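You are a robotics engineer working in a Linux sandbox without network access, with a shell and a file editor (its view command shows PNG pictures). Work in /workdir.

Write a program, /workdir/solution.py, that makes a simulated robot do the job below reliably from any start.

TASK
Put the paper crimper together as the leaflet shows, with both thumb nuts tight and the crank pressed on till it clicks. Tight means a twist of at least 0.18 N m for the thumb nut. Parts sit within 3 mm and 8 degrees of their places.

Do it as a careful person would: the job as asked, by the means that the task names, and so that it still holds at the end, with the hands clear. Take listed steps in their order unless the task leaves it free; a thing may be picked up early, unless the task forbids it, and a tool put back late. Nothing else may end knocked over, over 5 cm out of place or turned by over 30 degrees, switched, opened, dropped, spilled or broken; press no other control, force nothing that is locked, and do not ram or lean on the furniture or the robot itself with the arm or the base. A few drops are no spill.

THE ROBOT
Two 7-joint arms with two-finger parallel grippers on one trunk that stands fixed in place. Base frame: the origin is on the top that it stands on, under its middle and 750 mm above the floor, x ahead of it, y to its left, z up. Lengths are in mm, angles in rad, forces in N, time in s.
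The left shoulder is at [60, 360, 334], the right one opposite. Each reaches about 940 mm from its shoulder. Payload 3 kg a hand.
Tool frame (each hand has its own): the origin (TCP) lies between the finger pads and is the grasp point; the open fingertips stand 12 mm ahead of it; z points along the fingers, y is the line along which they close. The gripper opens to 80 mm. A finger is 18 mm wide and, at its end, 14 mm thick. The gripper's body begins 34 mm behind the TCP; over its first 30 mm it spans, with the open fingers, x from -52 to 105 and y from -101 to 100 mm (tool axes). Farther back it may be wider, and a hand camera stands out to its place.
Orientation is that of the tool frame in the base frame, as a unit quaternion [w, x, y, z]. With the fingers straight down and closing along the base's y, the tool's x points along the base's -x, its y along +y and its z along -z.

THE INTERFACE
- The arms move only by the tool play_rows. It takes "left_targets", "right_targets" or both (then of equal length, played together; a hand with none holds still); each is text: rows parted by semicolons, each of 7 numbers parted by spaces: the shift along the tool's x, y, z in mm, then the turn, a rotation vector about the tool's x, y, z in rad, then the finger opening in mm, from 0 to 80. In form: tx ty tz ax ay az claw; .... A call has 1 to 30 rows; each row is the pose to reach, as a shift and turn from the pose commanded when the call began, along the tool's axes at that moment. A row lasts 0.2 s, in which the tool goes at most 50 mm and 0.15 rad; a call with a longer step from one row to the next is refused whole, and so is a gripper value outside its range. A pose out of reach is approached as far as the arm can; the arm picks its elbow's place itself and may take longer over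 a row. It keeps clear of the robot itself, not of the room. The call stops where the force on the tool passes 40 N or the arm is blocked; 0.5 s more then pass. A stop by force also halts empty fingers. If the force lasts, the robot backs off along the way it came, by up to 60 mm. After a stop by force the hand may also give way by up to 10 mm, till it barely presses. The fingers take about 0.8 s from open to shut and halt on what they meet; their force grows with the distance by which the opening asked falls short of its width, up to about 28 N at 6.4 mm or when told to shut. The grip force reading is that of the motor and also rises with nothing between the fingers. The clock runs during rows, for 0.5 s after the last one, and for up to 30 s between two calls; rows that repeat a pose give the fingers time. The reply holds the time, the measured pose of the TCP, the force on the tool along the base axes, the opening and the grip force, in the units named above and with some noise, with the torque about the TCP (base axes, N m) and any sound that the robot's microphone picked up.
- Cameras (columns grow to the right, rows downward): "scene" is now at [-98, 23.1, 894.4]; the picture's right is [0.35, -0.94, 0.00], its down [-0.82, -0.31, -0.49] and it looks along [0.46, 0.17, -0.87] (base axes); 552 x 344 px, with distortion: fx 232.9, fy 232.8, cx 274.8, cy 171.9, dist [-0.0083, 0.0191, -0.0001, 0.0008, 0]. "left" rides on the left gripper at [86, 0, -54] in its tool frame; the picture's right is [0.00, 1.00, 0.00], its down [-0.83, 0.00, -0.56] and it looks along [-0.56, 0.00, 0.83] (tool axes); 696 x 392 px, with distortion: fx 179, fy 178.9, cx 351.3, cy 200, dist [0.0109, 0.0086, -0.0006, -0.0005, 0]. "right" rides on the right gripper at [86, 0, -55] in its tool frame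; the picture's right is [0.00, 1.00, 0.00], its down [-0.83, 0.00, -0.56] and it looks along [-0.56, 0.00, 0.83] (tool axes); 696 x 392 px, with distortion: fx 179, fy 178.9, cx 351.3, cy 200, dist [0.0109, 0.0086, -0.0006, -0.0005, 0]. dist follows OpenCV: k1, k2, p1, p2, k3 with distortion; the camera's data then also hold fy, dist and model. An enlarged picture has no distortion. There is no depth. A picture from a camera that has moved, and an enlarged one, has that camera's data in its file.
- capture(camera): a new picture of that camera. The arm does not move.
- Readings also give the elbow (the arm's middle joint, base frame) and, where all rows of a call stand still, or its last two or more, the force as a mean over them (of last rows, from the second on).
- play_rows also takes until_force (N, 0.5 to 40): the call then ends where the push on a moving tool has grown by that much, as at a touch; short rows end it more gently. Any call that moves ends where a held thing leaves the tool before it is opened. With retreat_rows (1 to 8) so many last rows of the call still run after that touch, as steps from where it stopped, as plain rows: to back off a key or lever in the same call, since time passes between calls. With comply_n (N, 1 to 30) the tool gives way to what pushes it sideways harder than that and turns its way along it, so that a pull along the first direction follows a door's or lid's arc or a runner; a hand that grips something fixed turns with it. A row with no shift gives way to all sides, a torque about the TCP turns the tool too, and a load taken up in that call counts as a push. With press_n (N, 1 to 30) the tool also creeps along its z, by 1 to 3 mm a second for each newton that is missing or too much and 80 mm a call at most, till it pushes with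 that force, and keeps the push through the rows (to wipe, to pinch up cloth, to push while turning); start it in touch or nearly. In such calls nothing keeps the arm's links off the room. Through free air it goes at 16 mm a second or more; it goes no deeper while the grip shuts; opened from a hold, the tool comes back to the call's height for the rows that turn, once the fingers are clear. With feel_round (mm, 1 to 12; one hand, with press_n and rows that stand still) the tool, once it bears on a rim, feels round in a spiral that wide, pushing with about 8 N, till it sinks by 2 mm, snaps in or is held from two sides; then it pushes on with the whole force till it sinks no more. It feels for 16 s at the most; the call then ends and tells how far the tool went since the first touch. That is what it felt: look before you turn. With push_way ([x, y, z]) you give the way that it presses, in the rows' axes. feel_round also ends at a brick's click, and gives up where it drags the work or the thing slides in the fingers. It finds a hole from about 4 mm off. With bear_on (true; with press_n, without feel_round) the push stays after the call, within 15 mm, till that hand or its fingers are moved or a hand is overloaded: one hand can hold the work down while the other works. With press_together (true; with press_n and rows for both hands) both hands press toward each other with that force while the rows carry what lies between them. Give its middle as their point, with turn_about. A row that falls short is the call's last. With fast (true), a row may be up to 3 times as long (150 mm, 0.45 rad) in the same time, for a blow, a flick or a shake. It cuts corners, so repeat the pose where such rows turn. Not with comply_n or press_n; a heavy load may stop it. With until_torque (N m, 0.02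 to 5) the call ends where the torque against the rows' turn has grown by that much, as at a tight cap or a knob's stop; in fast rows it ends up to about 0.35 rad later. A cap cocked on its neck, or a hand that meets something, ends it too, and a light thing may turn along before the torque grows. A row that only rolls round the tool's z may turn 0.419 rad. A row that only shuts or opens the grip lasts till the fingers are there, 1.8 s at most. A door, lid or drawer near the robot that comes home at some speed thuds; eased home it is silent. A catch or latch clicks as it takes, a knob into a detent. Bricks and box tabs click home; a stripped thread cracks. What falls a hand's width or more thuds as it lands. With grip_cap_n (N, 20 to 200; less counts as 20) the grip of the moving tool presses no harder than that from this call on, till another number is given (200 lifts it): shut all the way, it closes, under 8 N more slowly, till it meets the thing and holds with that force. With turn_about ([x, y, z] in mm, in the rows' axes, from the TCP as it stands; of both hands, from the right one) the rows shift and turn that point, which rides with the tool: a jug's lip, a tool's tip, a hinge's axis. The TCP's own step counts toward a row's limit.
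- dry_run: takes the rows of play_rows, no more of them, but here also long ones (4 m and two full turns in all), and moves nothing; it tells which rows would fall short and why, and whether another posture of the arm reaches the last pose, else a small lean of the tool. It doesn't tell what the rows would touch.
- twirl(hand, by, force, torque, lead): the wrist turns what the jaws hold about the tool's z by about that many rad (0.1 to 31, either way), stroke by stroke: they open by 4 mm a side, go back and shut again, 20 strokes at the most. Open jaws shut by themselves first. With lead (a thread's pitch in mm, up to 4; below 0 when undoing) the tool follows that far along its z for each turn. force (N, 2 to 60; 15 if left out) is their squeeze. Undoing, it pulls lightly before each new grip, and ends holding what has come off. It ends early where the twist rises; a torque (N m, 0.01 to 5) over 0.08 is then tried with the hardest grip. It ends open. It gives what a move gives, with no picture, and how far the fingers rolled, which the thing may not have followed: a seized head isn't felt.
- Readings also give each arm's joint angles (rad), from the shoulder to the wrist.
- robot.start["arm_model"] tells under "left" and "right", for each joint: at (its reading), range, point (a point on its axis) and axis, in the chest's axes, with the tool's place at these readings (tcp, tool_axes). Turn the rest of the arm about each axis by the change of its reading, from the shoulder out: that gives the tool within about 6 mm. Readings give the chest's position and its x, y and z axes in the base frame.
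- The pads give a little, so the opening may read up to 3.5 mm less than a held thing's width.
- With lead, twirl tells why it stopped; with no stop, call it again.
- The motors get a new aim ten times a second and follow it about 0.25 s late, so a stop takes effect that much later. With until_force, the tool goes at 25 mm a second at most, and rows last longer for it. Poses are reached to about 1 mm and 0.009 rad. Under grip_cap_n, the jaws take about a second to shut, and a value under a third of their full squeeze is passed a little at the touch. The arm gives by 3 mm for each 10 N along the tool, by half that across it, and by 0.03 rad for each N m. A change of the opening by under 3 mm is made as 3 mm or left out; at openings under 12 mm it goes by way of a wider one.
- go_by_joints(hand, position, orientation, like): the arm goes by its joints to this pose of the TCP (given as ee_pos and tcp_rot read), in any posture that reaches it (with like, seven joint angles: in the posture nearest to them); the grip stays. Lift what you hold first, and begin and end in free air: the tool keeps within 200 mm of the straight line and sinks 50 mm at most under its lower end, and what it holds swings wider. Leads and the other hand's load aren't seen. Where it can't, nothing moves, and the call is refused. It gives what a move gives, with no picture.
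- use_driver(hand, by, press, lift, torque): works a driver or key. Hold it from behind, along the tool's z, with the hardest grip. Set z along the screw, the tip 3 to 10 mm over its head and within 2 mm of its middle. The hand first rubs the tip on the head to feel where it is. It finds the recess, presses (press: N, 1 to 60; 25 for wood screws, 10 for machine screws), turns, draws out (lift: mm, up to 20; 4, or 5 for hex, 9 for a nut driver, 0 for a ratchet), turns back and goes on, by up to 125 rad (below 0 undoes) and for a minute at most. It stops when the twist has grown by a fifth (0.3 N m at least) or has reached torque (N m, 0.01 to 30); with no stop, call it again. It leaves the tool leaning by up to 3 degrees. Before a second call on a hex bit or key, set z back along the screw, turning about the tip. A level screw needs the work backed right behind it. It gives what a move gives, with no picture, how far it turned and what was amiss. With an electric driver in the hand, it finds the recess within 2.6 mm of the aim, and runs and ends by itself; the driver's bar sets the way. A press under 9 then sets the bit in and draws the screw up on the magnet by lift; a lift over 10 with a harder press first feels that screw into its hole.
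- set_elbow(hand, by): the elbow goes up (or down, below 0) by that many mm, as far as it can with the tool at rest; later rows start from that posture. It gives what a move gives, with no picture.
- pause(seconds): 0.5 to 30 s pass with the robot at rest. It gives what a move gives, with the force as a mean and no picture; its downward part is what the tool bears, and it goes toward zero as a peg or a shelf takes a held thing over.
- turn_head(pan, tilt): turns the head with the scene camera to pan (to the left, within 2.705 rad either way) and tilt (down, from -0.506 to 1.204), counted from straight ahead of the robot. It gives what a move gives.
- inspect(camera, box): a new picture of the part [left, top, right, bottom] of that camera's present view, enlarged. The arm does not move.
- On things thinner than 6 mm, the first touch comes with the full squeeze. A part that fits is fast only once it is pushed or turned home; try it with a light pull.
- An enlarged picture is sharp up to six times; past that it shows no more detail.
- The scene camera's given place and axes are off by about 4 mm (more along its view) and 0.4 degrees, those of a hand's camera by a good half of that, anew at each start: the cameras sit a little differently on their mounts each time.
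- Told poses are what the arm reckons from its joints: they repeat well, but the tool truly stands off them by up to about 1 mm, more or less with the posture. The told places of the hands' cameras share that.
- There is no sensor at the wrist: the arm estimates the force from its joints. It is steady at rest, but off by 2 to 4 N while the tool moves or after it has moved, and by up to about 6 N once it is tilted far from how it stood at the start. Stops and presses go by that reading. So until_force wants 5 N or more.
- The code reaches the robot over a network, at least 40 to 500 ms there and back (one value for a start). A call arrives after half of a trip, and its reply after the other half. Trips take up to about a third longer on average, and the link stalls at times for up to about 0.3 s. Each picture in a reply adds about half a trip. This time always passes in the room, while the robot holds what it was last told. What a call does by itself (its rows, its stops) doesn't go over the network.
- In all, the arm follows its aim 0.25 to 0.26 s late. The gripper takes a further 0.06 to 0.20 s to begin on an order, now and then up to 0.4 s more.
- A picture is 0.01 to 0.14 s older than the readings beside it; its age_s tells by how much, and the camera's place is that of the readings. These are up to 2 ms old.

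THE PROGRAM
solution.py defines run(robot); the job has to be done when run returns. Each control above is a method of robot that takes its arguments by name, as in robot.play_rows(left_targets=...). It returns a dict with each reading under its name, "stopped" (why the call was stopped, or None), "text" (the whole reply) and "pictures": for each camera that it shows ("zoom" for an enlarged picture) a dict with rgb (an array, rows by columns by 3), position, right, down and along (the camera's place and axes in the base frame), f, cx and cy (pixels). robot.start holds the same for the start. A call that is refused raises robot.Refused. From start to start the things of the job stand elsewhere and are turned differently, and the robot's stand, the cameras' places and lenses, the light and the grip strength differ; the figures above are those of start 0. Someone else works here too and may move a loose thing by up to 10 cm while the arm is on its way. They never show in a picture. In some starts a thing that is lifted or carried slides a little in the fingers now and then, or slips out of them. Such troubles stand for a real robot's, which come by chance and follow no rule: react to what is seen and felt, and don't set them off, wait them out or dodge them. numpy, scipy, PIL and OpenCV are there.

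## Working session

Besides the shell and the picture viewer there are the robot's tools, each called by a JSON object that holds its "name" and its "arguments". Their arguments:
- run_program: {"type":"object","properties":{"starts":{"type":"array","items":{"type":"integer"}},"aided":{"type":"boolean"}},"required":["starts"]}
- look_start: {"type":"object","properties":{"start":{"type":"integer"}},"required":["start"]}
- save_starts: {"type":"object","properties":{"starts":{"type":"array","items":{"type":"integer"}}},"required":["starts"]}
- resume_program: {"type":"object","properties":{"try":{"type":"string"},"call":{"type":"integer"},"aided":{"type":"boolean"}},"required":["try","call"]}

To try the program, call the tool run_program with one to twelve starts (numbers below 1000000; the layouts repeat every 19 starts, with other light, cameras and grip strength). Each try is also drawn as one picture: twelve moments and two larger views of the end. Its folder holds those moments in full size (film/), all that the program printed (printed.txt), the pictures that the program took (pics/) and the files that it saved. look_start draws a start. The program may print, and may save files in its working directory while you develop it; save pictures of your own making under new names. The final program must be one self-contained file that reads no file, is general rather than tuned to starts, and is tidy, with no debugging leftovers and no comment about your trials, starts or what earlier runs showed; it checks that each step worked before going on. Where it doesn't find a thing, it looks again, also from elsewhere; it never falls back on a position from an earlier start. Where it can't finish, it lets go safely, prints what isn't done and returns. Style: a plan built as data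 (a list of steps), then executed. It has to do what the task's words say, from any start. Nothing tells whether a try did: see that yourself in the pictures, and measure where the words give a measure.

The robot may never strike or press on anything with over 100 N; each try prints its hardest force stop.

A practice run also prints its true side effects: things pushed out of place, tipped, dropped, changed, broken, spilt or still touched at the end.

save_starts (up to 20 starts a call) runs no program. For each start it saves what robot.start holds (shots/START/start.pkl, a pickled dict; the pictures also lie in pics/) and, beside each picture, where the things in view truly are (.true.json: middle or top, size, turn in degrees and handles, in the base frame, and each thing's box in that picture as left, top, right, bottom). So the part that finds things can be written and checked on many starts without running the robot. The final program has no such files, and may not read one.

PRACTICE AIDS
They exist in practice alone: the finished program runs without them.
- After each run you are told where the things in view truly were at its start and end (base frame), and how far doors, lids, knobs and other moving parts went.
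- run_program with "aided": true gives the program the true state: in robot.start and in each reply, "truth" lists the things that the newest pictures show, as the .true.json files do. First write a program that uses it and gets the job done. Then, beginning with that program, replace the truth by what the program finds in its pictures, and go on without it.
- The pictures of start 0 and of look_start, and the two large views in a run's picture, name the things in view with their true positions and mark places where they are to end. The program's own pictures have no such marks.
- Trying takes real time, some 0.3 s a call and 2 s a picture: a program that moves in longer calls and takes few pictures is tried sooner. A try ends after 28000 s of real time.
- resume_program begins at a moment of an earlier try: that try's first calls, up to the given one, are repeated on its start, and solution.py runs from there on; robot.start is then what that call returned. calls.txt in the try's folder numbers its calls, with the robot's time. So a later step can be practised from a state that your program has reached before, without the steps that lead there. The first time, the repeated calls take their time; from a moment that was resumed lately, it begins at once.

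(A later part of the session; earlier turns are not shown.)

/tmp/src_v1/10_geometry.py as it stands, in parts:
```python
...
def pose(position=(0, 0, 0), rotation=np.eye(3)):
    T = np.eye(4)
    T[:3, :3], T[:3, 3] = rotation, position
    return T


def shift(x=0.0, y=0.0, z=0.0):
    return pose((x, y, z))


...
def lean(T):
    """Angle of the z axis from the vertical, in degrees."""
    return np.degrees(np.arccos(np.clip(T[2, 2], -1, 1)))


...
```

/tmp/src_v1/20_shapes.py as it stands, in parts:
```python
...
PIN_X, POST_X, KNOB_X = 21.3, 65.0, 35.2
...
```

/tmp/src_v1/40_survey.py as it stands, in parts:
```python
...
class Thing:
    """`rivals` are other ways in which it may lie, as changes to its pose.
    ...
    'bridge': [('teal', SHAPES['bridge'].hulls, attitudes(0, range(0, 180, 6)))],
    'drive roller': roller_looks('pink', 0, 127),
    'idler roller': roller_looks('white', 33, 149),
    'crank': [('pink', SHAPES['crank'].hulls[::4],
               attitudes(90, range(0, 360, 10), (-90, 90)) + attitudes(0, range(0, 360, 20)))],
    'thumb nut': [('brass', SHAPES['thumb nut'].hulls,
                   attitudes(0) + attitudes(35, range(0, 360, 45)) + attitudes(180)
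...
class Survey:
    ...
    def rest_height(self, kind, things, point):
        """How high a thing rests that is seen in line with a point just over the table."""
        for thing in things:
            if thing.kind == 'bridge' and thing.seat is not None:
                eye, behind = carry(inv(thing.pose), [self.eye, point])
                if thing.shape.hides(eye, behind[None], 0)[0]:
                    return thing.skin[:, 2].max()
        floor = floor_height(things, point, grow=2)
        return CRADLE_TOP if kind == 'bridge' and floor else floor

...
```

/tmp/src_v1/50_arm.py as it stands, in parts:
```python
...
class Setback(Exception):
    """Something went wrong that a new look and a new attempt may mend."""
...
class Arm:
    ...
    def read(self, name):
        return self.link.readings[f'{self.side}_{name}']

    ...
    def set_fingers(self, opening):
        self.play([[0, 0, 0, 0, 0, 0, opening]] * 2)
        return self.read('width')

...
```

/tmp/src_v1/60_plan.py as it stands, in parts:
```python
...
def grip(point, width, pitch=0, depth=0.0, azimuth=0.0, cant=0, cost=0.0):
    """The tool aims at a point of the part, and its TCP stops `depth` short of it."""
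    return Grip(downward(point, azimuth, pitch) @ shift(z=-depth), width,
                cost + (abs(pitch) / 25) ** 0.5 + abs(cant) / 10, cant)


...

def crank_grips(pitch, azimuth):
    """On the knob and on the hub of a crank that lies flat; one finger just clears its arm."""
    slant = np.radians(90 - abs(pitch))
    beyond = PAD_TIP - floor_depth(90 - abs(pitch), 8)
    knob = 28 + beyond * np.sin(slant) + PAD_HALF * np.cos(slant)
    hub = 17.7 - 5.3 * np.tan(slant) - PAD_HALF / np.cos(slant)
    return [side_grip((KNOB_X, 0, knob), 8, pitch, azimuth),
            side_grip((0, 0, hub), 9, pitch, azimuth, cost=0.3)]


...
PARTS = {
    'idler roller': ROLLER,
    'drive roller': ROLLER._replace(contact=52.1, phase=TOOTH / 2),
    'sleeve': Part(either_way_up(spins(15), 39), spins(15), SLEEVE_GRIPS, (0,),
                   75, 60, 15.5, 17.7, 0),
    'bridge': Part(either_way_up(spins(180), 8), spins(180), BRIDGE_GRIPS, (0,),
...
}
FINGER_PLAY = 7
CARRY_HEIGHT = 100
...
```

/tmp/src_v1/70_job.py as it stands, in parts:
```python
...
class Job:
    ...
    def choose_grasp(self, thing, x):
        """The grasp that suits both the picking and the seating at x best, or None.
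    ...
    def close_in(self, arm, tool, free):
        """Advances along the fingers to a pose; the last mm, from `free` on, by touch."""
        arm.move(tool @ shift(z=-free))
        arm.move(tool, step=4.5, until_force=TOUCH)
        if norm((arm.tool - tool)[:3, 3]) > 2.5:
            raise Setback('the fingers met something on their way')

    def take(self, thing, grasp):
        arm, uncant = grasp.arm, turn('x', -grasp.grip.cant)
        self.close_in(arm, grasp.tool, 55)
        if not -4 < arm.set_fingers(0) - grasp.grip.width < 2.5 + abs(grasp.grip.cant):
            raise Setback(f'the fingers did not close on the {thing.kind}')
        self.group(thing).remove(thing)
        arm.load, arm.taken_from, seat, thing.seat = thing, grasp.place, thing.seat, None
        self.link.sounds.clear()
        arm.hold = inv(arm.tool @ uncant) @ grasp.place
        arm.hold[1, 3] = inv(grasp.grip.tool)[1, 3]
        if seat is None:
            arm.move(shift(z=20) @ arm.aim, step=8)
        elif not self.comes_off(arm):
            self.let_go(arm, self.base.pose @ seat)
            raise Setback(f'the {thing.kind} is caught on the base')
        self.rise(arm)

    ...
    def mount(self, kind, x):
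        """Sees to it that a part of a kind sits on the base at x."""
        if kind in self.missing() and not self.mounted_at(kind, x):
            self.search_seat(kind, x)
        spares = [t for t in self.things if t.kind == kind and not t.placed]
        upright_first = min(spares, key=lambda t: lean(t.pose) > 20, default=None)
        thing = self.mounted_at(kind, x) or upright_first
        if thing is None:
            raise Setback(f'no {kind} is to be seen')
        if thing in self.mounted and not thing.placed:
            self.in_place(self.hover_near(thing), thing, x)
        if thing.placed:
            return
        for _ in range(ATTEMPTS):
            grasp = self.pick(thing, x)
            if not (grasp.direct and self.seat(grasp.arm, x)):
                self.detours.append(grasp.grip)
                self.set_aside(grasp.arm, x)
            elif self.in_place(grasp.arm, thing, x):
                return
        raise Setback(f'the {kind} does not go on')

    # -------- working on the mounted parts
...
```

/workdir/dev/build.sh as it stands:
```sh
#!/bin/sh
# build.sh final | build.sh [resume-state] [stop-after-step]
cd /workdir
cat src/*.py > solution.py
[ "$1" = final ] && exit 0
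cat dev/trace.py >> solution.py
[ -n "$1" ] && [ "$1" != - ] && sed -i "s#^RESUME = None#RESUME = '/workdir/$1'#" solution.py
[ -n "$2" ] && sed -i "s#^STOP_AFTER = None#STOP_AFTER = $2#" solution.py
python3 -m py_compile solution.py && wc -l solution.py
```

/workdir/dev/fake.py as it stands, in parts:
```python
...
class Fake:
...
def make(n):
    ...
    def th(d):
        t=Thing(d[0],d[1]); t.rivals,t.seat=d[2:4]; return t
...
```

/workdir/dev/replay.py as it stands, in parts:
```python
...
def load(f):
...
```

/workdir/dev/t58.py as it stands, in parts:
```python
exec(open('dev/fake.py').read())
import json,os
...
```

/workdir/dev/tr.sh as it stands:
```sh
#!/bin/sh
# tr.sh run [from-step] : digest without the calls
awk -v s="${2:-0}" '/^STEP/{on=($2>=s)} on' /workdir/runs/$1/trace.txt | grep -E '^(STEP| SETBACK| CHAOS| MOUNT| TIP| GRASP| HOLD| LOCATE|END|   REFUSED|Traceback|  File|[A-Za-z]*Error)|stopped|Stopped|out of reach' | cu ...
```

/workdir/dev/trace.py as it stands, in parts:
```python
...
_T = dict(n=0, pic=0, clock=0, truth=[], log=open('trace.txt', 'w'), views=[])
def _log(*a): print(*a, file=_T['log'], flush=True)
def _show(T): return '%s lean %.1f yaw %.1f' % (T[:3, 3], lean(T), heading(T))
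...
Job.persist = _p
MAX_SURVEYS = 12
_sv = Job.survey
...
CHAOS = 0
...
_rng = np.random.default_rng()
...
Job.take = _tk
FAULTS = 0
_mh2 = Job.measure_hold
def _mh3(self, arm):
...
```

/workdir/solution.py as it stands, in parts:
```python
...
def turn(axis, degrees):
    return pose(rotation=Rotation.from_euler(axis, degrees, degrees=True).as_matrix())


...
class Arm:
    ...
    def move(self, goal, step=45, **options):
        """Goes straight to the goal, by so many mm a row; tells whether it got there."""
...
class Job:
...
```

View /tmp/sheet.png

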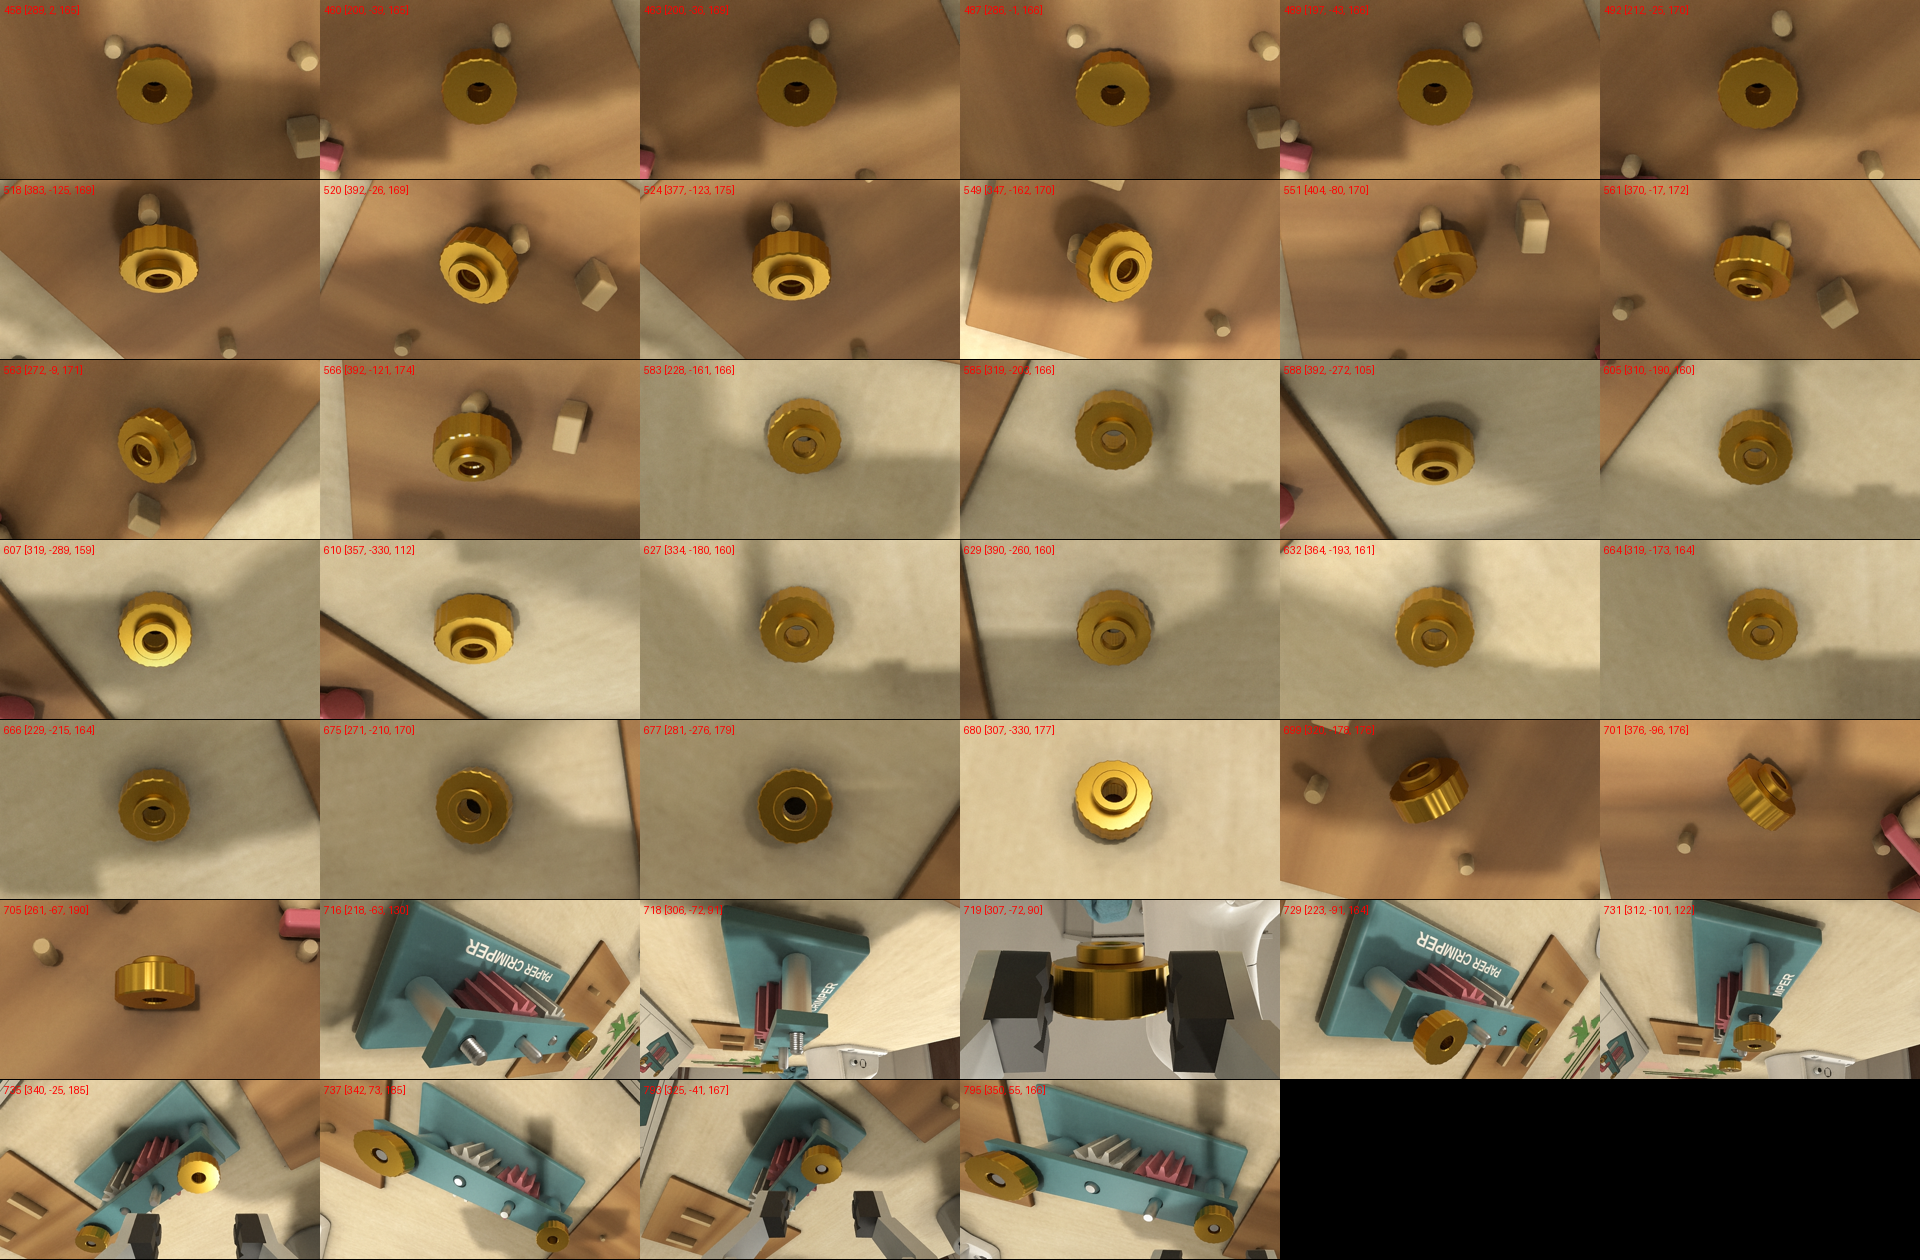

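```bash
cd /workdir; python3 - <<'E'
import re
def sub(f,a,b):
    s=open(f).read(); assert s.count(a)==1,(f,a,s.count(a)); open(f,'w').write(s.replace(a,b))
sub('src/40_survey.py','''        """How high a thing rests that is seen in line with a point just over the table."""
        for thing in things:
''','''        """How high a thing rests that is seen in line with a point just over the table."""
        if kind not in PARTS:
            return 0.0
        for thing in things:
''')
sub('src/60_plan.py','hub = 17.7 - 5.3','hub = 15.9 - 5.3')
sub('src/70_job.py','''        self.close_in(arm, grasp.tool, 55)
        if not -4 < arm.set_fingers(0) - grasp.grip.width < 2.5 + abs(grasp.grip.cant):
            raise Setback(f'the fingers did not close on the {thing.kind}')
''','''        self.detours.append(grasp.grip)
        self.close_in(arm, grasp.tool, 55)
        if not -4 < arm.set_fingers(0) - grasp.grip.width < 2.5 + abs(grasp.grip.cant):
            raise Setback(f'the fingers did not close on the {thing.kind}')
        self.detours.pop()
''')
E
cat > dev/t59.py <<'E'
exec(open('dev/fake.py').read())
st=pickle.load(open('runs/044_start103/state_12.pkl','rb'))
d=pickle.load(open('runs/044_start103/o051_crank.pkl','rb'))
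st['loose']=[(t[0],d['before'],*t[2:]) if t[0]=='crank' else t for t in st['loose']]
st['n']=449
for s in st['arms']: print(s,st['arms'][s][0],st['arms'][s][3])
st['arms']['left']=(*st['arms']['left'][:3],0)
pickle.dump(st,open('dev/state_crank.pkl','wb'))
# the first choice of grip in every layout
for n in range(19):
    job=make(n); th=next(t for t in job.loose if t.kind=='crank')
    job.loose=[t for t in job.loose if t.kind not in PARTS or t is th]
    for k,x,z in (('idler roller',-PIN_X,16.1),('drive roller',PIN_X,16.1),('sleeve',-POST_X,15.5),('sleeve',POST_X,15.5),('bridge',0,54.5),('thumb nut',-POST_X,62.5),('thumb nut',POST_X,62.5)):
        t=Thing(k,job.base.pose@shift(x,0,z)); t.seat=shift(x,0,z); t.placed=True; job.mounted.append(t)
    out=[]
    for hub in (17.7,15.9):
        src=open('src/60_plan.py').read().replace('hub = 15.9','hub = %s'%hub); exec(src[src.index('def crank_grips'):src.index('FINGER_PLAY = 7')])
        g=job.choose_grasp(th,PIN_X); out.append(g and (g.arm.side,[i for i,h in enumerate(PARTS['crank'].grips) if h is g.grip][0],round(float(g.cost),1),bool(g.direct)))
    print(n,'%.0f'%lean(th.pose),out,flush=True)
E
python3 dev/t59.py; sed -n 445,452p runs/044_start103/calls.txt; grep -n "^   44[6-9] \|^   45[0-9] " runs/044_start103/trace.txt | cut -c1-100; sh dev/build.sh dev/state_crank.pkl
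```

```text
left [0.   0.   1.62] 35.4
right [0.   0.   0.56] 36.6
0 90 [('left', 64, 3.6, True), ('left', 64, 3.6, True)]
1 82 [('left', 12, 2.9, True), ('left', 12, 2.9, True)]
2 85 [('left', 66, 2.9, True), ('left', 66, 2.9, True)]
3 90 [('right', 50, 5.6, False), ('right', 50, 5.6, False)]
4 90 [('left', 42, 7.2, False), ('left', 42, 7.2, False)]
5 76 [('left', 9, 4.4, True), ('left', 9, 4.9, True)]
6 90 [('left', 12, 2.7, True), ('left', 12, 2.7, True)]
7 92 [('left', 26, 2.3, True), ('left', 26, 2.3, True)]
8 90 [('left', 26, 2.7, True), ('left', 26, 2.7, True)]
9 90 [('left', 66, 2.9, True), ('left', 66, 2.9, True)]
10 90 [('left', 66, 3.4, True), ('left', 66, 3.4, True)]
11 90 [('right', 66, 2.7, True), ('right', 66, 2.7, True)]
12 83 [('right', 22, 1.6, True), ('right', 22, 1.6, True)]
13 90 [('left', 22, 2.5, True), ('left', 22, 2.5, True)]
14 90 [('right', 22, 1.7, True), ('right', 22, 1.7, True)]
15 90 [('left', 30, 3.0, True), ('left', 30, 3.0, True)]
16 90 [('left', 12, 3.2, True), ('left', 12, 3.2, True)]
17 90 [('left', 12, 2.3, True), ('left', 12, 2.3, True)]
18 92 [('left', 12, 2.3, True), ('left', 12, 2.3, True)]
445 846.8 s go_by_joints
446 849.3 s go_by_joints
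447 851.5 s go_by_joints
448 855.3 s go_by_joints
449 856.8 s turn_head
450 857.4 s capture
451 858.1 s inspect
452 858.8 s inspect
467:   446 t849 go_b like=[-0.23, -1.0, 0.25, 2.61, 0.16, 1.62, 0.19] positio=[300.0, 330.0, 418.38]
468:   447 t852 go_b like=[-0.9, -0.6, 0.0, 2.42, 0.0, 1.32, 0.0] positio=[290.0, 650.17, 418.28] ->
469:   448 t855 go_b like=[-2.55, -0.2, 0.0, 2.15, 0.0, 1.6, 0.0] positio=[-275.52, 585.25, 368.18] 
470:   449 t857 turn pan=0.0 tilt=1.15 -> l [-275.7, 584.9, 368.5] F [-0.6, -0.7, -0.4] Tz 0.07 w 0.
471:   450 capture 
486:   457 t871 go_b like=[-0.6, -0.6, 0.0, 2.42, 0.0, 1.32, 0.0] positio=[365.46, -569.23, 419.4] -
487:   458 t872 play right_t=2 rows ..0 0 0 0 0 0 70 -> r [365.8, -569.6, 419.5] F [-0.7, -0.1, -0.7
488:   459 t874 go_b like=[-0.18, -1.02, 0.18, 2.64, 0.18, 1.59, 0.28] positio=[300.0, -330.0, 417.5
2257 solution.py
```

{"name": "resume_program", "arguments": {"try": "044_start103", "call": 449, "aided": true}}

```text
start 103: the program ran to its end; ended at 1080 s after 108 calls; force stops 2, the hardest at 41 N; side effects: none; picture: runs/045_start103/film.png
truly, at the start (base frame, mm): crimper base middle [314.0, -6.0, 38.0], turned -85.0 degrees; idler roller middle [206.0, 295.0, 28.0], turned 94.0 degrees; drive roller middle [305.0, 140.0, 38.0], turned -172.0 degrees; spacer sleeve middle [271.0, -146.0, 26.0], turned -31.0 degrees; spacer sleeve middle [371.0, -266.0, 26.0], turned -105.0 degrees; bridge plate middle [360.0, 195.0, 22.0], turned -90.0 degrees; thumb nut middle [279.0, -302.0, 11.0], turned 8.0 degrees; thumb nut middle [347.0, -123.0, 13.0], turned -101.0 degrees; crank middle [321.0, -202.0, 15.0], turned -35.0 degrees; glue nozzle middle [530.0, -445.0, 169.0], turned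 to 120.0 degrees (shut 0.0, open 120.0); glue bottle collar middle [530.0, -445.0, 150.0], turned -128.0 degrees; crimper leaflet middle [534.0, 17.0, 133.0], turned -91.0 degrees; glue bottle middle [530.0, -445.0, 78.0], turned -128.0 degrees; fittings board middle [308.0, -205.0, 12.0], turned -87.0 degrees; narrow three-petal cone middle [650.0, -410.0, 27.0], its own corners [[624.0, -382.0, 2.0], [638.0, -448.0, 2.0], [675.0, -438.0, 2.0], [680.0, -383.0, 1.0]], 67% lying open; flattened three-petal cone middle [650.0, -310.0, 12.0], its own corners [[642.0, -289.0, 1.0], [615.0, -338.0, 0.0], [701.0, -354.0, 5.0], [647.0, -288.0, 3.0]], 64% lying open
truly, at the end (base frame, mm): crimper base middle [318.0, -46.0, 38.0], turned -88.0 degrees; idler roller middle [317.0, -25.0, 41.0], turned -35.0 degrees; drive roller middle [318.0, -67.0, 49.0], turned -177.0 degrees; spacer sleeve middle [321.0, -110.0, 36.0], turned -51.0 degrees; bridge plate middle [318.0, -46.0, 59.0], turned -88.0 degrees; thumb nut middle [279.0, -336.0, 10.0], turned 22.0 degrees; thumb nut middle [315.0, 18.0, 70.0], turned -130.0 degrees; crank middle [322.0, -83.0, 90.0], turned -78.0 degrees
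truly, parts that move: glue nozzle turns from 0 (shut) to 120 (open) degrees: 120 at the start, 120 to 120 on the way, 120 at the end; thirty second key slides from 0 (shut) to 2 (open) mm: -0 at the start, -0 to -0 on the way, -0 at the end; sixty second key slides from 0 (shut) to 2 (open) mm: -0 at the start, -0 to -0 on the way, -0 at the end
crank on the drive shaft: the crank is not where it was seen
crank on the drive shaft: the base is not where it was
The paper crimper is put together.
end at 1079.5
```

```bash
cd /workdir; head -30 runs/045_start103/trace.txt | cut -c1-220; sh dev/tr.sh 045_start103 12 240 | head -30
```

```text
STEP 12 crank on the drive shaft call 449 t 0
 GRASP crank ('right', 'grip', [25], 'w', 18, 'cant', 0, 'cost 4.8', 'direct', True, '[ 314.92 -196.27   24.56]', '[ 0.01 -0.6  -0.8 ]') 1.7s
   450 t870 go_b like=[-0.6, -0.6, 0.0, 2.42, 0.0, 1.32, 0.0] positio=[365.46, -569.23, 419.4] -> r [365.8, -569.2, 419.3] F [-0.3, 0.4, -1.1] Tz 0.12 w 36.5 
   451 t872 play right_t=2 rows ..0 0 0 0 0 0 70 -> r [365.7, -569.3, 419.3] F [-0.3, 0.4, -1.1] Tz 0.1 w 70.6 
   452 t874 go_b like=[-0.18, -1.02, 0.18, 2.64, 0.18, 1.59, 0.28] positio=[300.0, -330.0, 417.88] -> r [300.0, -330.2, 417.8] F [0.8, 0.2, -0.2] Tz 0.06 w 70.6 
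   453 t877 go_b like=[0.57, 0.08, 0.0, 2.61, 0.02, 0.8, 0.03] positio=[362.88, -164.6, 108.4] -> r [363.3, -164.6, 108.2] F [-0.5, 0.2, 0.3] Tz 0.08 w 70.6 
   454 t878 play right_t=3 rows ..0 0 0 0 0 1.22 70 -> r [363.5, -164.9, 108.4] F [-1.0, 0.4, 0.3] Tz 0.09 w 70.6 
   456 t881 play right_t=3 rows ..0 0 0 0 0 -1.22 70 -> r [363.2, -165.2, 108.3] F [-2.0, -0.2, 0.4] Tz 0.1 w 70.6 
 LOCATE o001_crank False [ 314.92 -204.62   17.06] lean 97.1 yaw -2.7 moved [0. 0. 0.] sup 0.04 mid [ 333.3 -181.7   15. ] TRUE [325.0, -233.0, 14.0] yaw -42.0 tilt 90  12.1s
 SETBACK the crank is not where it was seen
   458 t895 play right_t=3 rows ..0 0 -25 0 -0 -0 70 -> r [370.5, -160.8, 132.1] F [-1.5, -0.5, -0.6] Tz 0.07 w 70.6 
   459 t898 go_b like=[-0.37, -1.06, 0.3, 2.63, 0.28, 1.63, 0.39] positio=[300.0, -330.0, 419.44] -> r [300.1, -329.6, 419.6] F [0.9, 0.5, -0.3] Tz -0.08 w 70.6 
   460 t901 go_b like=[-0.9, -0.6, 0.0, 2.42, 0.0, 1.32, 0.0] positio=[289.97, -650.25, 419.4] -> r [290.5, -650.9, 419.3] F [0.0, 0.9, 0.8] Tz -0.01 w 70.6 
   461 t904 go_b like=[-2.55, -0.2, 0.0, 2.15, 0.0, 1.6, 0.0] positio=[-275.6, -585.21, 369.26] -> r [-275.5, -585.0, 369.1] F [0.7, -0.3, -0.8] Tz -0.02 w 70.6 
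   462 t906 turn pan=0.0 tilt=1.15 -> r [-275.4, -585.2, 369.2] F [0.7, 0.1, -0.9] Tz -0.04 w 70.6 
   463 capture 
 STOCK o002_survey missing []
      base [316.39 -46.31  -0.63] lean 0.4 yaw -87.6 mid [316.3 -46.6  37.2] TRUE [318.0, -46.0, 38.0] yaw -88.0 tilt 0
      leaflet [437.86  17.77   1.88] lean 63.0 yaw -90.9 
      fittings board [ 306.37 -237.52    0.01] lean 0.0 yaw -86.9 
      roller board [312.95 193.51   0.03] lean 0.1 yaw -90.0 
      crank [ 326.29 -204.05   16.79] lean 93.3 yaw -40.9 mid [ 323.5 -233.3   15. ] TRUE [325.0, -233.0, 14.0] yaw -42.0 tilt 90
      idler roller [315.47 -25.15  16.19] lean 0.4 yaw 40.0 mid [315.4 -25.3  40.3] TRUE [317.0, -25.0, 41.0] yaw 60.0 tilt 0
      drive roller [317.24 -67.71  15.9 ] lean 0.4 yaw 3.3 mid [317.2 -67.9  47.5] TRUE [318.0, -67.0, 49.0] yaw 83.0 tilt 0
      sleeve [313.66  18.52  15.74] lean 0.4 yaw -72.5 mid [313.6  18.4  35.2] TRUE [316.0, 19.0, 35.0] yaw -95.0 tilt 0
      sleeve [ 319.06 -111.36   14.49] lean 0.4 yaw -72.6 mid [ 319.  -111.5   34. ] TRUE [321.0, -110.0, 36.0] yaw -51.0 tilt 0
      bridge [316.29 -46.72  54.36] lean 0.4 yaw 92.3 mid [316.3 -46.7  58.4] TRUE [318.0, -46.0, 59.0] yaw -88.0 tilt 0
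      thumb nut [313.57  18.17  62.26] lean 0.4 yaw 1.7 mid [313.6  18.1  69.3] TRUE [315.0, 18.0, 70.0] yaw -130.0 tilt 0
      thumb nut [ 318.98 -111.71   61.25] lean 0.4 yaw 132.7 mid [ 319.  -111.8   68.3] TRUE [315.0, 18.0, 70.0] yaw -130.0 tilt 0
 GRASP crank ('left', 'grip', [30], 'w', 16, 'cant', 0, 'cost 4.4', 'direct', True, '[ 326.41 -257.89   23.14]', '[ 0.19  0.25 -0.95]') 1.5s
STEP 12 crank on the drive shaft call 449 t 0
 GRASP crank ('right', 'grip', [25], 'w', 18, 'cant', 0, 'cost 4.8', 'direct', True, '[ 314.92 -196.27   24.56]', '[ 0.01 -0.6  -0.8 ]') 1.7s
 LOCATE o001_crank False [ 314.92 -204.62   17.06] lean 97.1 yaw -2.7 moved [0. 0. 0.] sup 0.04 mid [ 333.3 -181.7   15. ] TRUE [325.0, -233.0, 14.0] yaw -42.0 tilt 90  12.1s
 SETBACK the crank is not where it was seen
 GRASP crank ('left', 'grip', [30], 'w', 16, 'cant', 0, 'cost 4.4', 'direct', True, '[ 326.41 -257.89   23.14]', '[ 0.19  0.25 -0.95]') 1.5s
 LOCATE o003_crank True [ 327.59 -203.48   13.75] lean 90.8 yaw -41.7 moved [ 1.3   0.57 -3.04] sup 0.66 mid [ 324.4 -232.7   13.3] TRUE [325.0, -233.0, 14.0] yaw -42.0 tilt 90  0.4s
 GRASP crank ('left', 'grip', [30], 'w', 16, 'cant', 0, 'cost 4.1', 'direct', True, '[ 327.15 -257.04   22.59]', '[ 0.17  0.21 -0.96]') 1.9s
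 LOCATE o004_base True [317.04 -43.6    0.17] lean 0.0 yaw -87.5 moved [0.65 2.71 0.17] sup 0.52 mid [317.  -43.6  38. ] TRUE [318.0, -46.0, 38.0] yaw -88.0 tilt 0  0.8s
 HOLD o005_held shift [ 1.48  0.09 -0.8 ] turn [ 0.66 -0.88 -0.28] sup 0.77 [317.   -69.89  99.15] lean 1.4 yaw -178.3 mid [299.7 -70.9 122.9] TRUE [301.0, -72.0, 122.0] yaw -179.0 tilt 1
 TIP [-0.54  0.08]
 LOCATE o006_base False [317.04 -43.6    0.  ] lean 0.0 yaw -87.5 moved [0. 0. 0.] sup 0.43 mid [317.  -43.6  37.8] TRUE [318.0, -46.0, 38.0] yaw -88.0 tilt 0  0.8s
 SETBACK the base is not where it was
 LOCATE o008_base True [316.27 -46.93  -0.14] lean 0.0 yaw -88.4 moved [-0.17 -0.64 -0.14] sup 0.58 mid [316.3 -46.9  37.7] TRUE [318.0, -46.0, 38.0] yaw -88.0 tilt 0  0.2s
 LOCATE o009_crank True [316.59 -67.56  65.72] lean 0.0 yaw -178.9 moved [-0.29  0.66  0.55] sup 0.59 mid [299.5 -67.9  89.7] TRUE [301.0, -67.0, 91.0] yaw -178.0 tilt 0 onbase [20.63 -0.27 65.85] lean 0.0 yaw -90.6 0.1s
STEP 13 crank pressed till it clicks call 522 t 1017.3
 LOCATE o010_base True [316.41 -46.55  -0.14] lean 0.0 yaw -88.6 moved [ 0.14  0.38 -0.14] sup 0.55 mid [316.4 -46.6  37.7] TRUE [318.0, -46.0, 38.0] yaw -88.0 tilt 0  0.9s
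 LOCATE o011_crank True [316.71 -67.47  66.11] lean 0.0 yaw -178.9 moved [-0.23  0.38  0.39] sup 0.62 mid [299.6 -67.8  90.1] TRUE [301.0, -67.0, 91.0] yaw -178.0 tilt 0 onbase [20.92 -0.22 66.24] lean 0.0 yaw -90.4 0.1s
   531 t1036 play right_t=24 rows ..-0 0 18.94 0 0 -0 0 until_f=33 -> r [317.5, -67.0, 103.4] F [0.0, -0.5, -0.4] Tz -0.01 w 0.0 ['heard: snap', "stopped in row 24 (right hand): the force on the tool changed by as much as was asked; the com
 LOCATE o012_base True [316.37 -46.63  -0.18] lean 0.0 yaw -88.5 moved [-0.03 -0.08 -0.18] sup 0.55 mid [316.4 -46.6  37.6] TRUE [318.0, -46.0, 38.0] yaw -88.0 tilt 0  1.0s
 LOCATE o013_crank True [317.03 -67.38  64.8 ] lean 0.0 yaw -179.0 moved [ 0.09  0.54 -1.26] sup 0.63 mid [299.9 -67.7  88.7] TRUE [301.0, -67.0, 90.0] yaw -178.0 tilt 0 onbase [20.76  0.11 64.98] lean 0.0 yaw -90.5 0.1s
STEP 14 crank turned as in the leaflet call 536 t 1041.9
 LOCATE o014_base True [316.63 -46.47  -0.09] lean 0.0 yaw -88.3 moved [ 0.26  0.16 -0.09] sup 0.55 mid [316.6 -46.5  37.7] TRUE [318.0, -46.0, 38.0] yaw -88.0 tilt 0  0.9s
 LOCATE o015_crank True [317.23 -67.38  64.94] lean 0.0 yaw -179.0 moved [-0.03  0.38  0.04] sup 0.63 mid [300.1 -67.7  88.9] TRUE [301.0, -67.0, 90.0] yaw -178.0 tilt 0 onbase [20.92 -0.02 65.02] lean 0.0 yaw -90.7 0.1s
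 LOCATE o016_base True [317.07 -47.86   0.3 ] lean 0.0 yaw -88.4 moved [ 0.43 -1.38  0.3 ] sup 0.54 mid [317.1 -47.9  38.1] TRUE [318.0, -46.0, 38.0] yaw -88.0 tilt 0  0.8s
 LOCATE o017_crank True [316.93 -67.55  65.37] lean 0.0 yaw -78.0 moved [-0.74  1.6   0.05] sup 0.62 mid [320.5 -84.3  89.3] TRUE [322.0, -83.0, 90.0] yaw -78.0 tilt 0 onbase [19.68 -0.7  65.07] lean 0.0 yaw 10.3 0.1s
STEP 15 hands clear call 553 t 1067.4
END 557 1079.5
```

View /workdir/runs/045_start103/film.png

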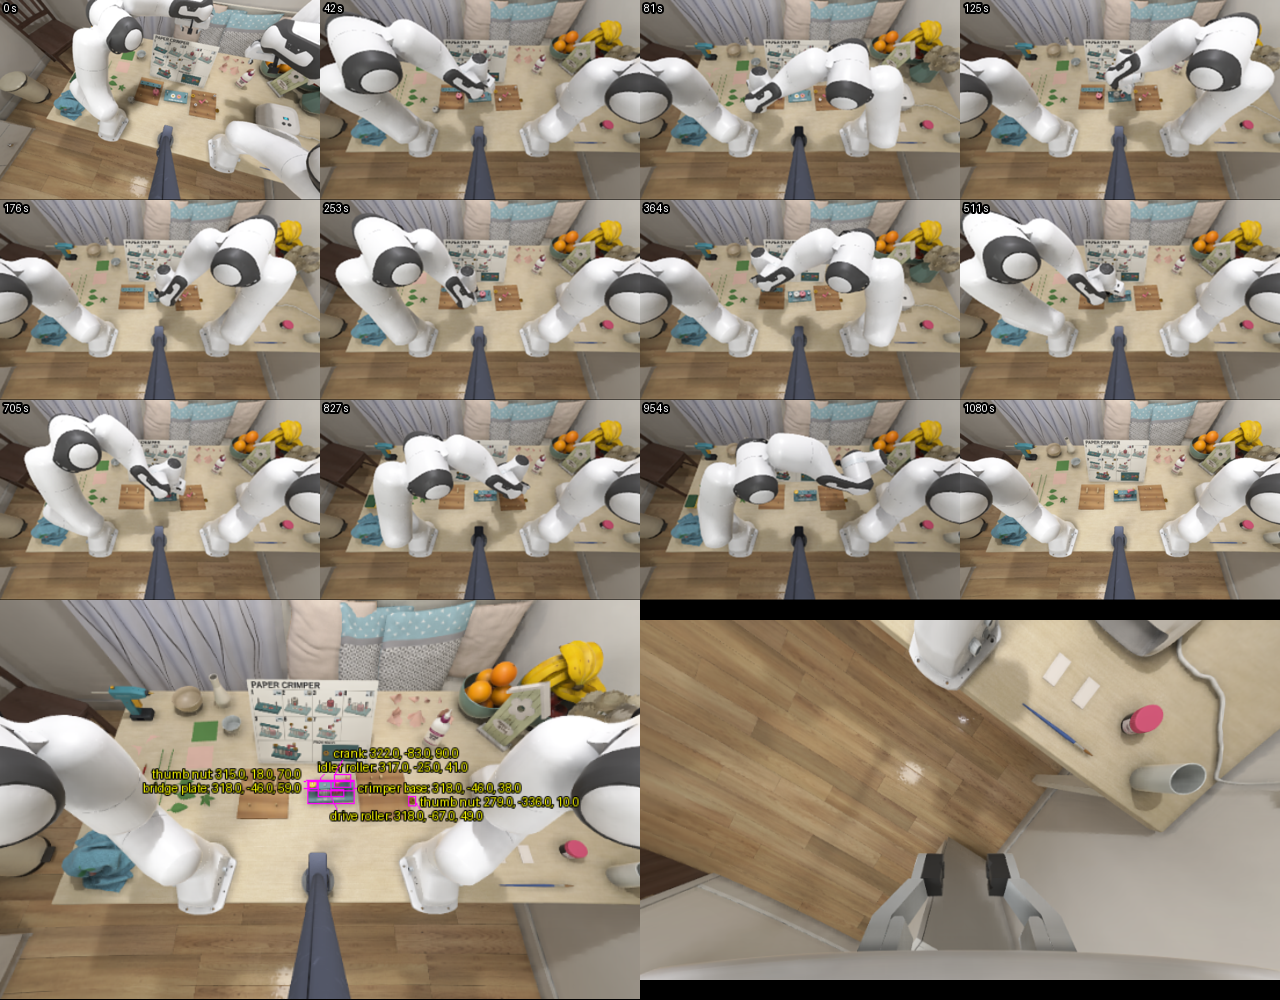

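```bash
cd /workdir; python3 - <<'E'
for run in ['042_start100','042_start101','043_start119','044_start100']:
    L=[l.split() for l in open(f'runs/{run}/calls.txt')]
    L=[(int(l[0]),float(l[1]),l[3]) for l in L if l and l[0].isdigit()]
    s=''
    for (n0,t0,_),(n,t,name) in zip(L[-76:],L[-75:]):
        s+=f' { {"play_rows":"p","go_by_joints":"G","inspect":"I","dry_run":"d","turn_head":"H"}.get(name,name)}{t-t0:.1f}'
    print(run,s,'\n')
E
grep -h "until_f=3[38]" runs/04[014]*/trace.txt | sed -E 's/.*until_f=([0-9]+).* F (\[[^]]*\]).* w [0-9.]+ (.{0,90}).*/\1 \2 \3/' | sort | cut -c1-140 | head -50
```

```text
042_start100  p1.4 I0.3 p1.4 I0.3 p2.5 G5.0 p1.5 I0.3 p1.4 I0.3 p3.4 G1.5 I0.3 d0.4 p1.0 p3.4 p1.4 p1.3 p1.6 G2.7 G3.3 p1.2 I0.3 p1.3 I0.3 I0.6 d1.5 p1.0 p1.0 p2.0 p0.9 p1.4 p1.3 p1.2 p1.4 I0.2 p1.5 I0.3 p1.8 G1.7 G2.4 p1.4 I0.2 p1.6 I0.3 d0.6 p1.4 p5.7 p1.5 p1.4 I0.2 p1.5 I0.3 p2.1 G2.0 G4.2 p1.5 I0.2 p1.5 I0.3 d0.8 p0.9 p1.8 p1.3 p1.8 p1.9 p1.4 p1.1 I0.3 p1.3 I0.3 p1.7 G2.5 G3.0 G3.6 

042_start101  p2.5 G1.8 p1.1 I0.1 p1.2 I0.0 p2.2 G5.7 G1.0 I0.1 d0.1 p0.7 p3.2 p1.2 p1.2 p1.3 G1.8 G3.8 p1.2 I0.1 p1.1 I0.1 I0.3 d1.1 p0.8 p0.7 p2.4 p1.3 p1.2 p1.1 p0.8 p1.2 I0.0 p1.2 I0.1 G3.6 G1.7 G3.3 G3.8 p1.4 G1.5 G2.7 p1.2 I0.1 p1.2 I0.0 d0.4 p1.1 p5.2 p1.1 p1.2 I0.1 p1.2 I0.0 p1.8 G0.9 p1.2 I0.0 p1.2 I0.1 d0.3 p0.8 p1.6 p1.1 p1.4 p1.5 p1.2 p1.0 I0.1 p0.9 I0.1 p1.5 G2.7 G2.5 G4.1 

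043_start119  p3.3 p1.2 p1.2 p1.5 G2.5 G3.2 p1.0 I0.2 p1.1 I0.1 I0.3 d1.4 p1.1 p0.8 p1.7 p6.7 p1.2 p1.3 p1.0 p1.2 I0.2 p1.3 I0.1 p1.6 G2.6 p1.3 I0.1 p1.3 I0.1 d0.5 p1.2 p5.2 p1.4 p1.2 I0.2 p1.3 I0.1 p1.9 G1.8 G4.1 p1.3 I0.1 p1.3 I0.1 d0.6 p0.9 p1.6 p1.2 p1.7 p1.2 p1.2 p1.1 I0.1 p1.1 I0.1 G1.9 p1.2 I0.1 p1.3 I0.2 d0.4 p0.8 p1.7 p1.2 p0.8 p1.2 p1.3 p1.1 I0.1 p1.2 I0.1 p1.8 G3.0 G1.9 G3.5 

044_start100  G3.4 G3.6 G4.0 p1.5 G2.4 G3.2 p1.7 I0.3 p1.5 I0.3 p3.8 G1.5 I0.3 d0.4 p1.1 p3.3 p1.4 p1.4 p1.5 G2.9 G3.2 p1.2 I0.3 p1.4 I0.2 I0.7 d1.8 p0.9 p1.0 p1.9 p1.0 p1.4 p1.4 p1.2 p1.4 I0.3 p1.5 I0.2 p4.4 G1.6 G2.6 p1.4 I0.3 p1.5 I0.3 d0.8 p1.3 p5.4 p1.7 p1.3 I0.3 p1.5 I0.3 p2.2 G1.9 G4.3 p1.4 I0.3 p1.5 I0.2 d1.1 p1.0 p1.7 p1.4 p1.5 p1.4 p1.3 p1.2 I0.3 p1.3 I0.3 p2.1 G3.1 G2.4 G3.6 

33 [-0.1, -1.6, 1.3] ['heard: snap', "stopped in row 25 (right hand): the force on the tool changed by as much 
33 [-0.2, 1.0, 2.7] ['heard: snap', "stopped in row 24 (left hand): the force on the tool changed by as much a
33 [-0.5, -0.8, 0.5] ['heard: snap', "stopped in row 24 (right hand): the force on the tool changed by as much 
33 [-0.6, 0.4, 0.7] ['heard: snap', "stopped in row 24 (left hand): the force on the tool changed by as much a
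33 [-0.6, 1.5, 1.8] ['heard: snap', "stopped in row 24 (left hand): the force on the tool changed by as much a
33 [-0.8, 1.2, 1.9] ['heard: snap', "stopped in row 25 (right hand): the force on the tool changed by as much 
33 [-0.8, 1.4, 0.4] ['heard: snap', "stopped in row 25 (right hand): the force on the tool changed by as much 
33 [-1.2, 1.1, 2.3] ['heard: snap', "stopped in row 25 (left hand): the force on the tool changed by as much a
33 [-1.4, 0.6, 1.2] ['heard: snap', "stopped in row 23 (right hand): the force on the tool changed by as much 
33 [-4.4, -5.4, 27.5] ['heard: snap']
33 [0.2, -0.9, 0.2] ['heard: snap', "stopped in row 24 (right hand): the force on the tool changed by as much 
33 [0.4, 0.0, -0.4] ['heard: snap', "stopped in row 24 (right hand): the force on the tool changed by as much 
33 [0.4, 1.0, 3.1] ['heard: snap', "stopped in row 25 (left hand): the force on the tool changed by as much a
33 [0.6, -2.5, 2.2] ['heard: snap', "stopped in row 25 (right hand): the force on the tool changed by as much 
33 [1.0, -0.5, 2.3] ['heard: snap', "stopped in row 22 (left hand): the force on the tool changed by as much a
33 [1.0, 1.2, 0.1] ['heard: snap', "stopped in row 23 (right hand): the force on the tool changed by as much 
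33 [1.1, -0.2, 1.4] ['heard: snap', "stopped in row 24 (left hand): the force on the tool changed by as much a
33 [1.2, -1.4, -0.6] ['heard: snap', "stopped in row 23 (left hand): the force on the tool changed by as much a
33 [1.2, 0.3, 0.6] ['heard: snap', "stopped in row 24 (right hand): the force on the tool changed by as much 
33 [1.5, -0.9, 2.5] ['heard: snap', "stopped in row 23 (left hand): the force on the tool changed by as much a
33 [1.6, 1.5, 1.7] ['heard: snap', "stopped in row 24 (right hand): the force on the tool changed by as much 
33 [1.8, 0.0, 3.2] ['heard: snap', "stopped in row 23 (left hand): the force on the tool changed by as much a
```

```bash
cd /workdir; python3 - <<'E'
s=open('dev/trace.py').read()
s=s.replace("FAULTS = 0\n","""SLIPS = 0.6
_take2 = Job.take
def _tk2(self, thing, grasp):
    _take2(self, thing, grasp); arm = grasp.arm; done = _T.setdefault('slips', [])
    most = {'idler roller': 1, 'drive roller': 1, 'sleeve': 1, 'bridge': 2, 'thumb nut': 2, 'crank': 2}[thing.kind]
    if grasp.direct and done.count(thing.kind) < most and _rng.random() < SLIPS * (0.7, 1.25)[most - 1]:
        done.append(thing.kind)
        goal = shift(*_rng.normal(0, 3, 2), _rng.uniform(-25, 10)) @ arm.aim @ turn('x', _rng.normal(0, 3)) @ turn('y', _rng.normal(0, 4))
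        arm.move(goal)
        _log(' CHAOS slip', thing.kind, _show(thing.pose))
        arm.set_fingers(arm.read('width') + 6); arm.set_fingers(0)
Job.take = _tk2
FAULTS = 0
""").replace('MAX_SURVEYS = 12','MAX_SURVEYS = 22')
open('dev/trace.py','w').write(s)
E
sh dev/build.sh; grep -n "^RESUME\|^STOP_AFTER\|^SLIPS\|^CHAOS" solution.py
```

```text
2269 solution.py
2082:RESUME = None
2083:STOP_AFTER = None
2216:CHAOS = 0
2231:SLIPS = 0.6
```

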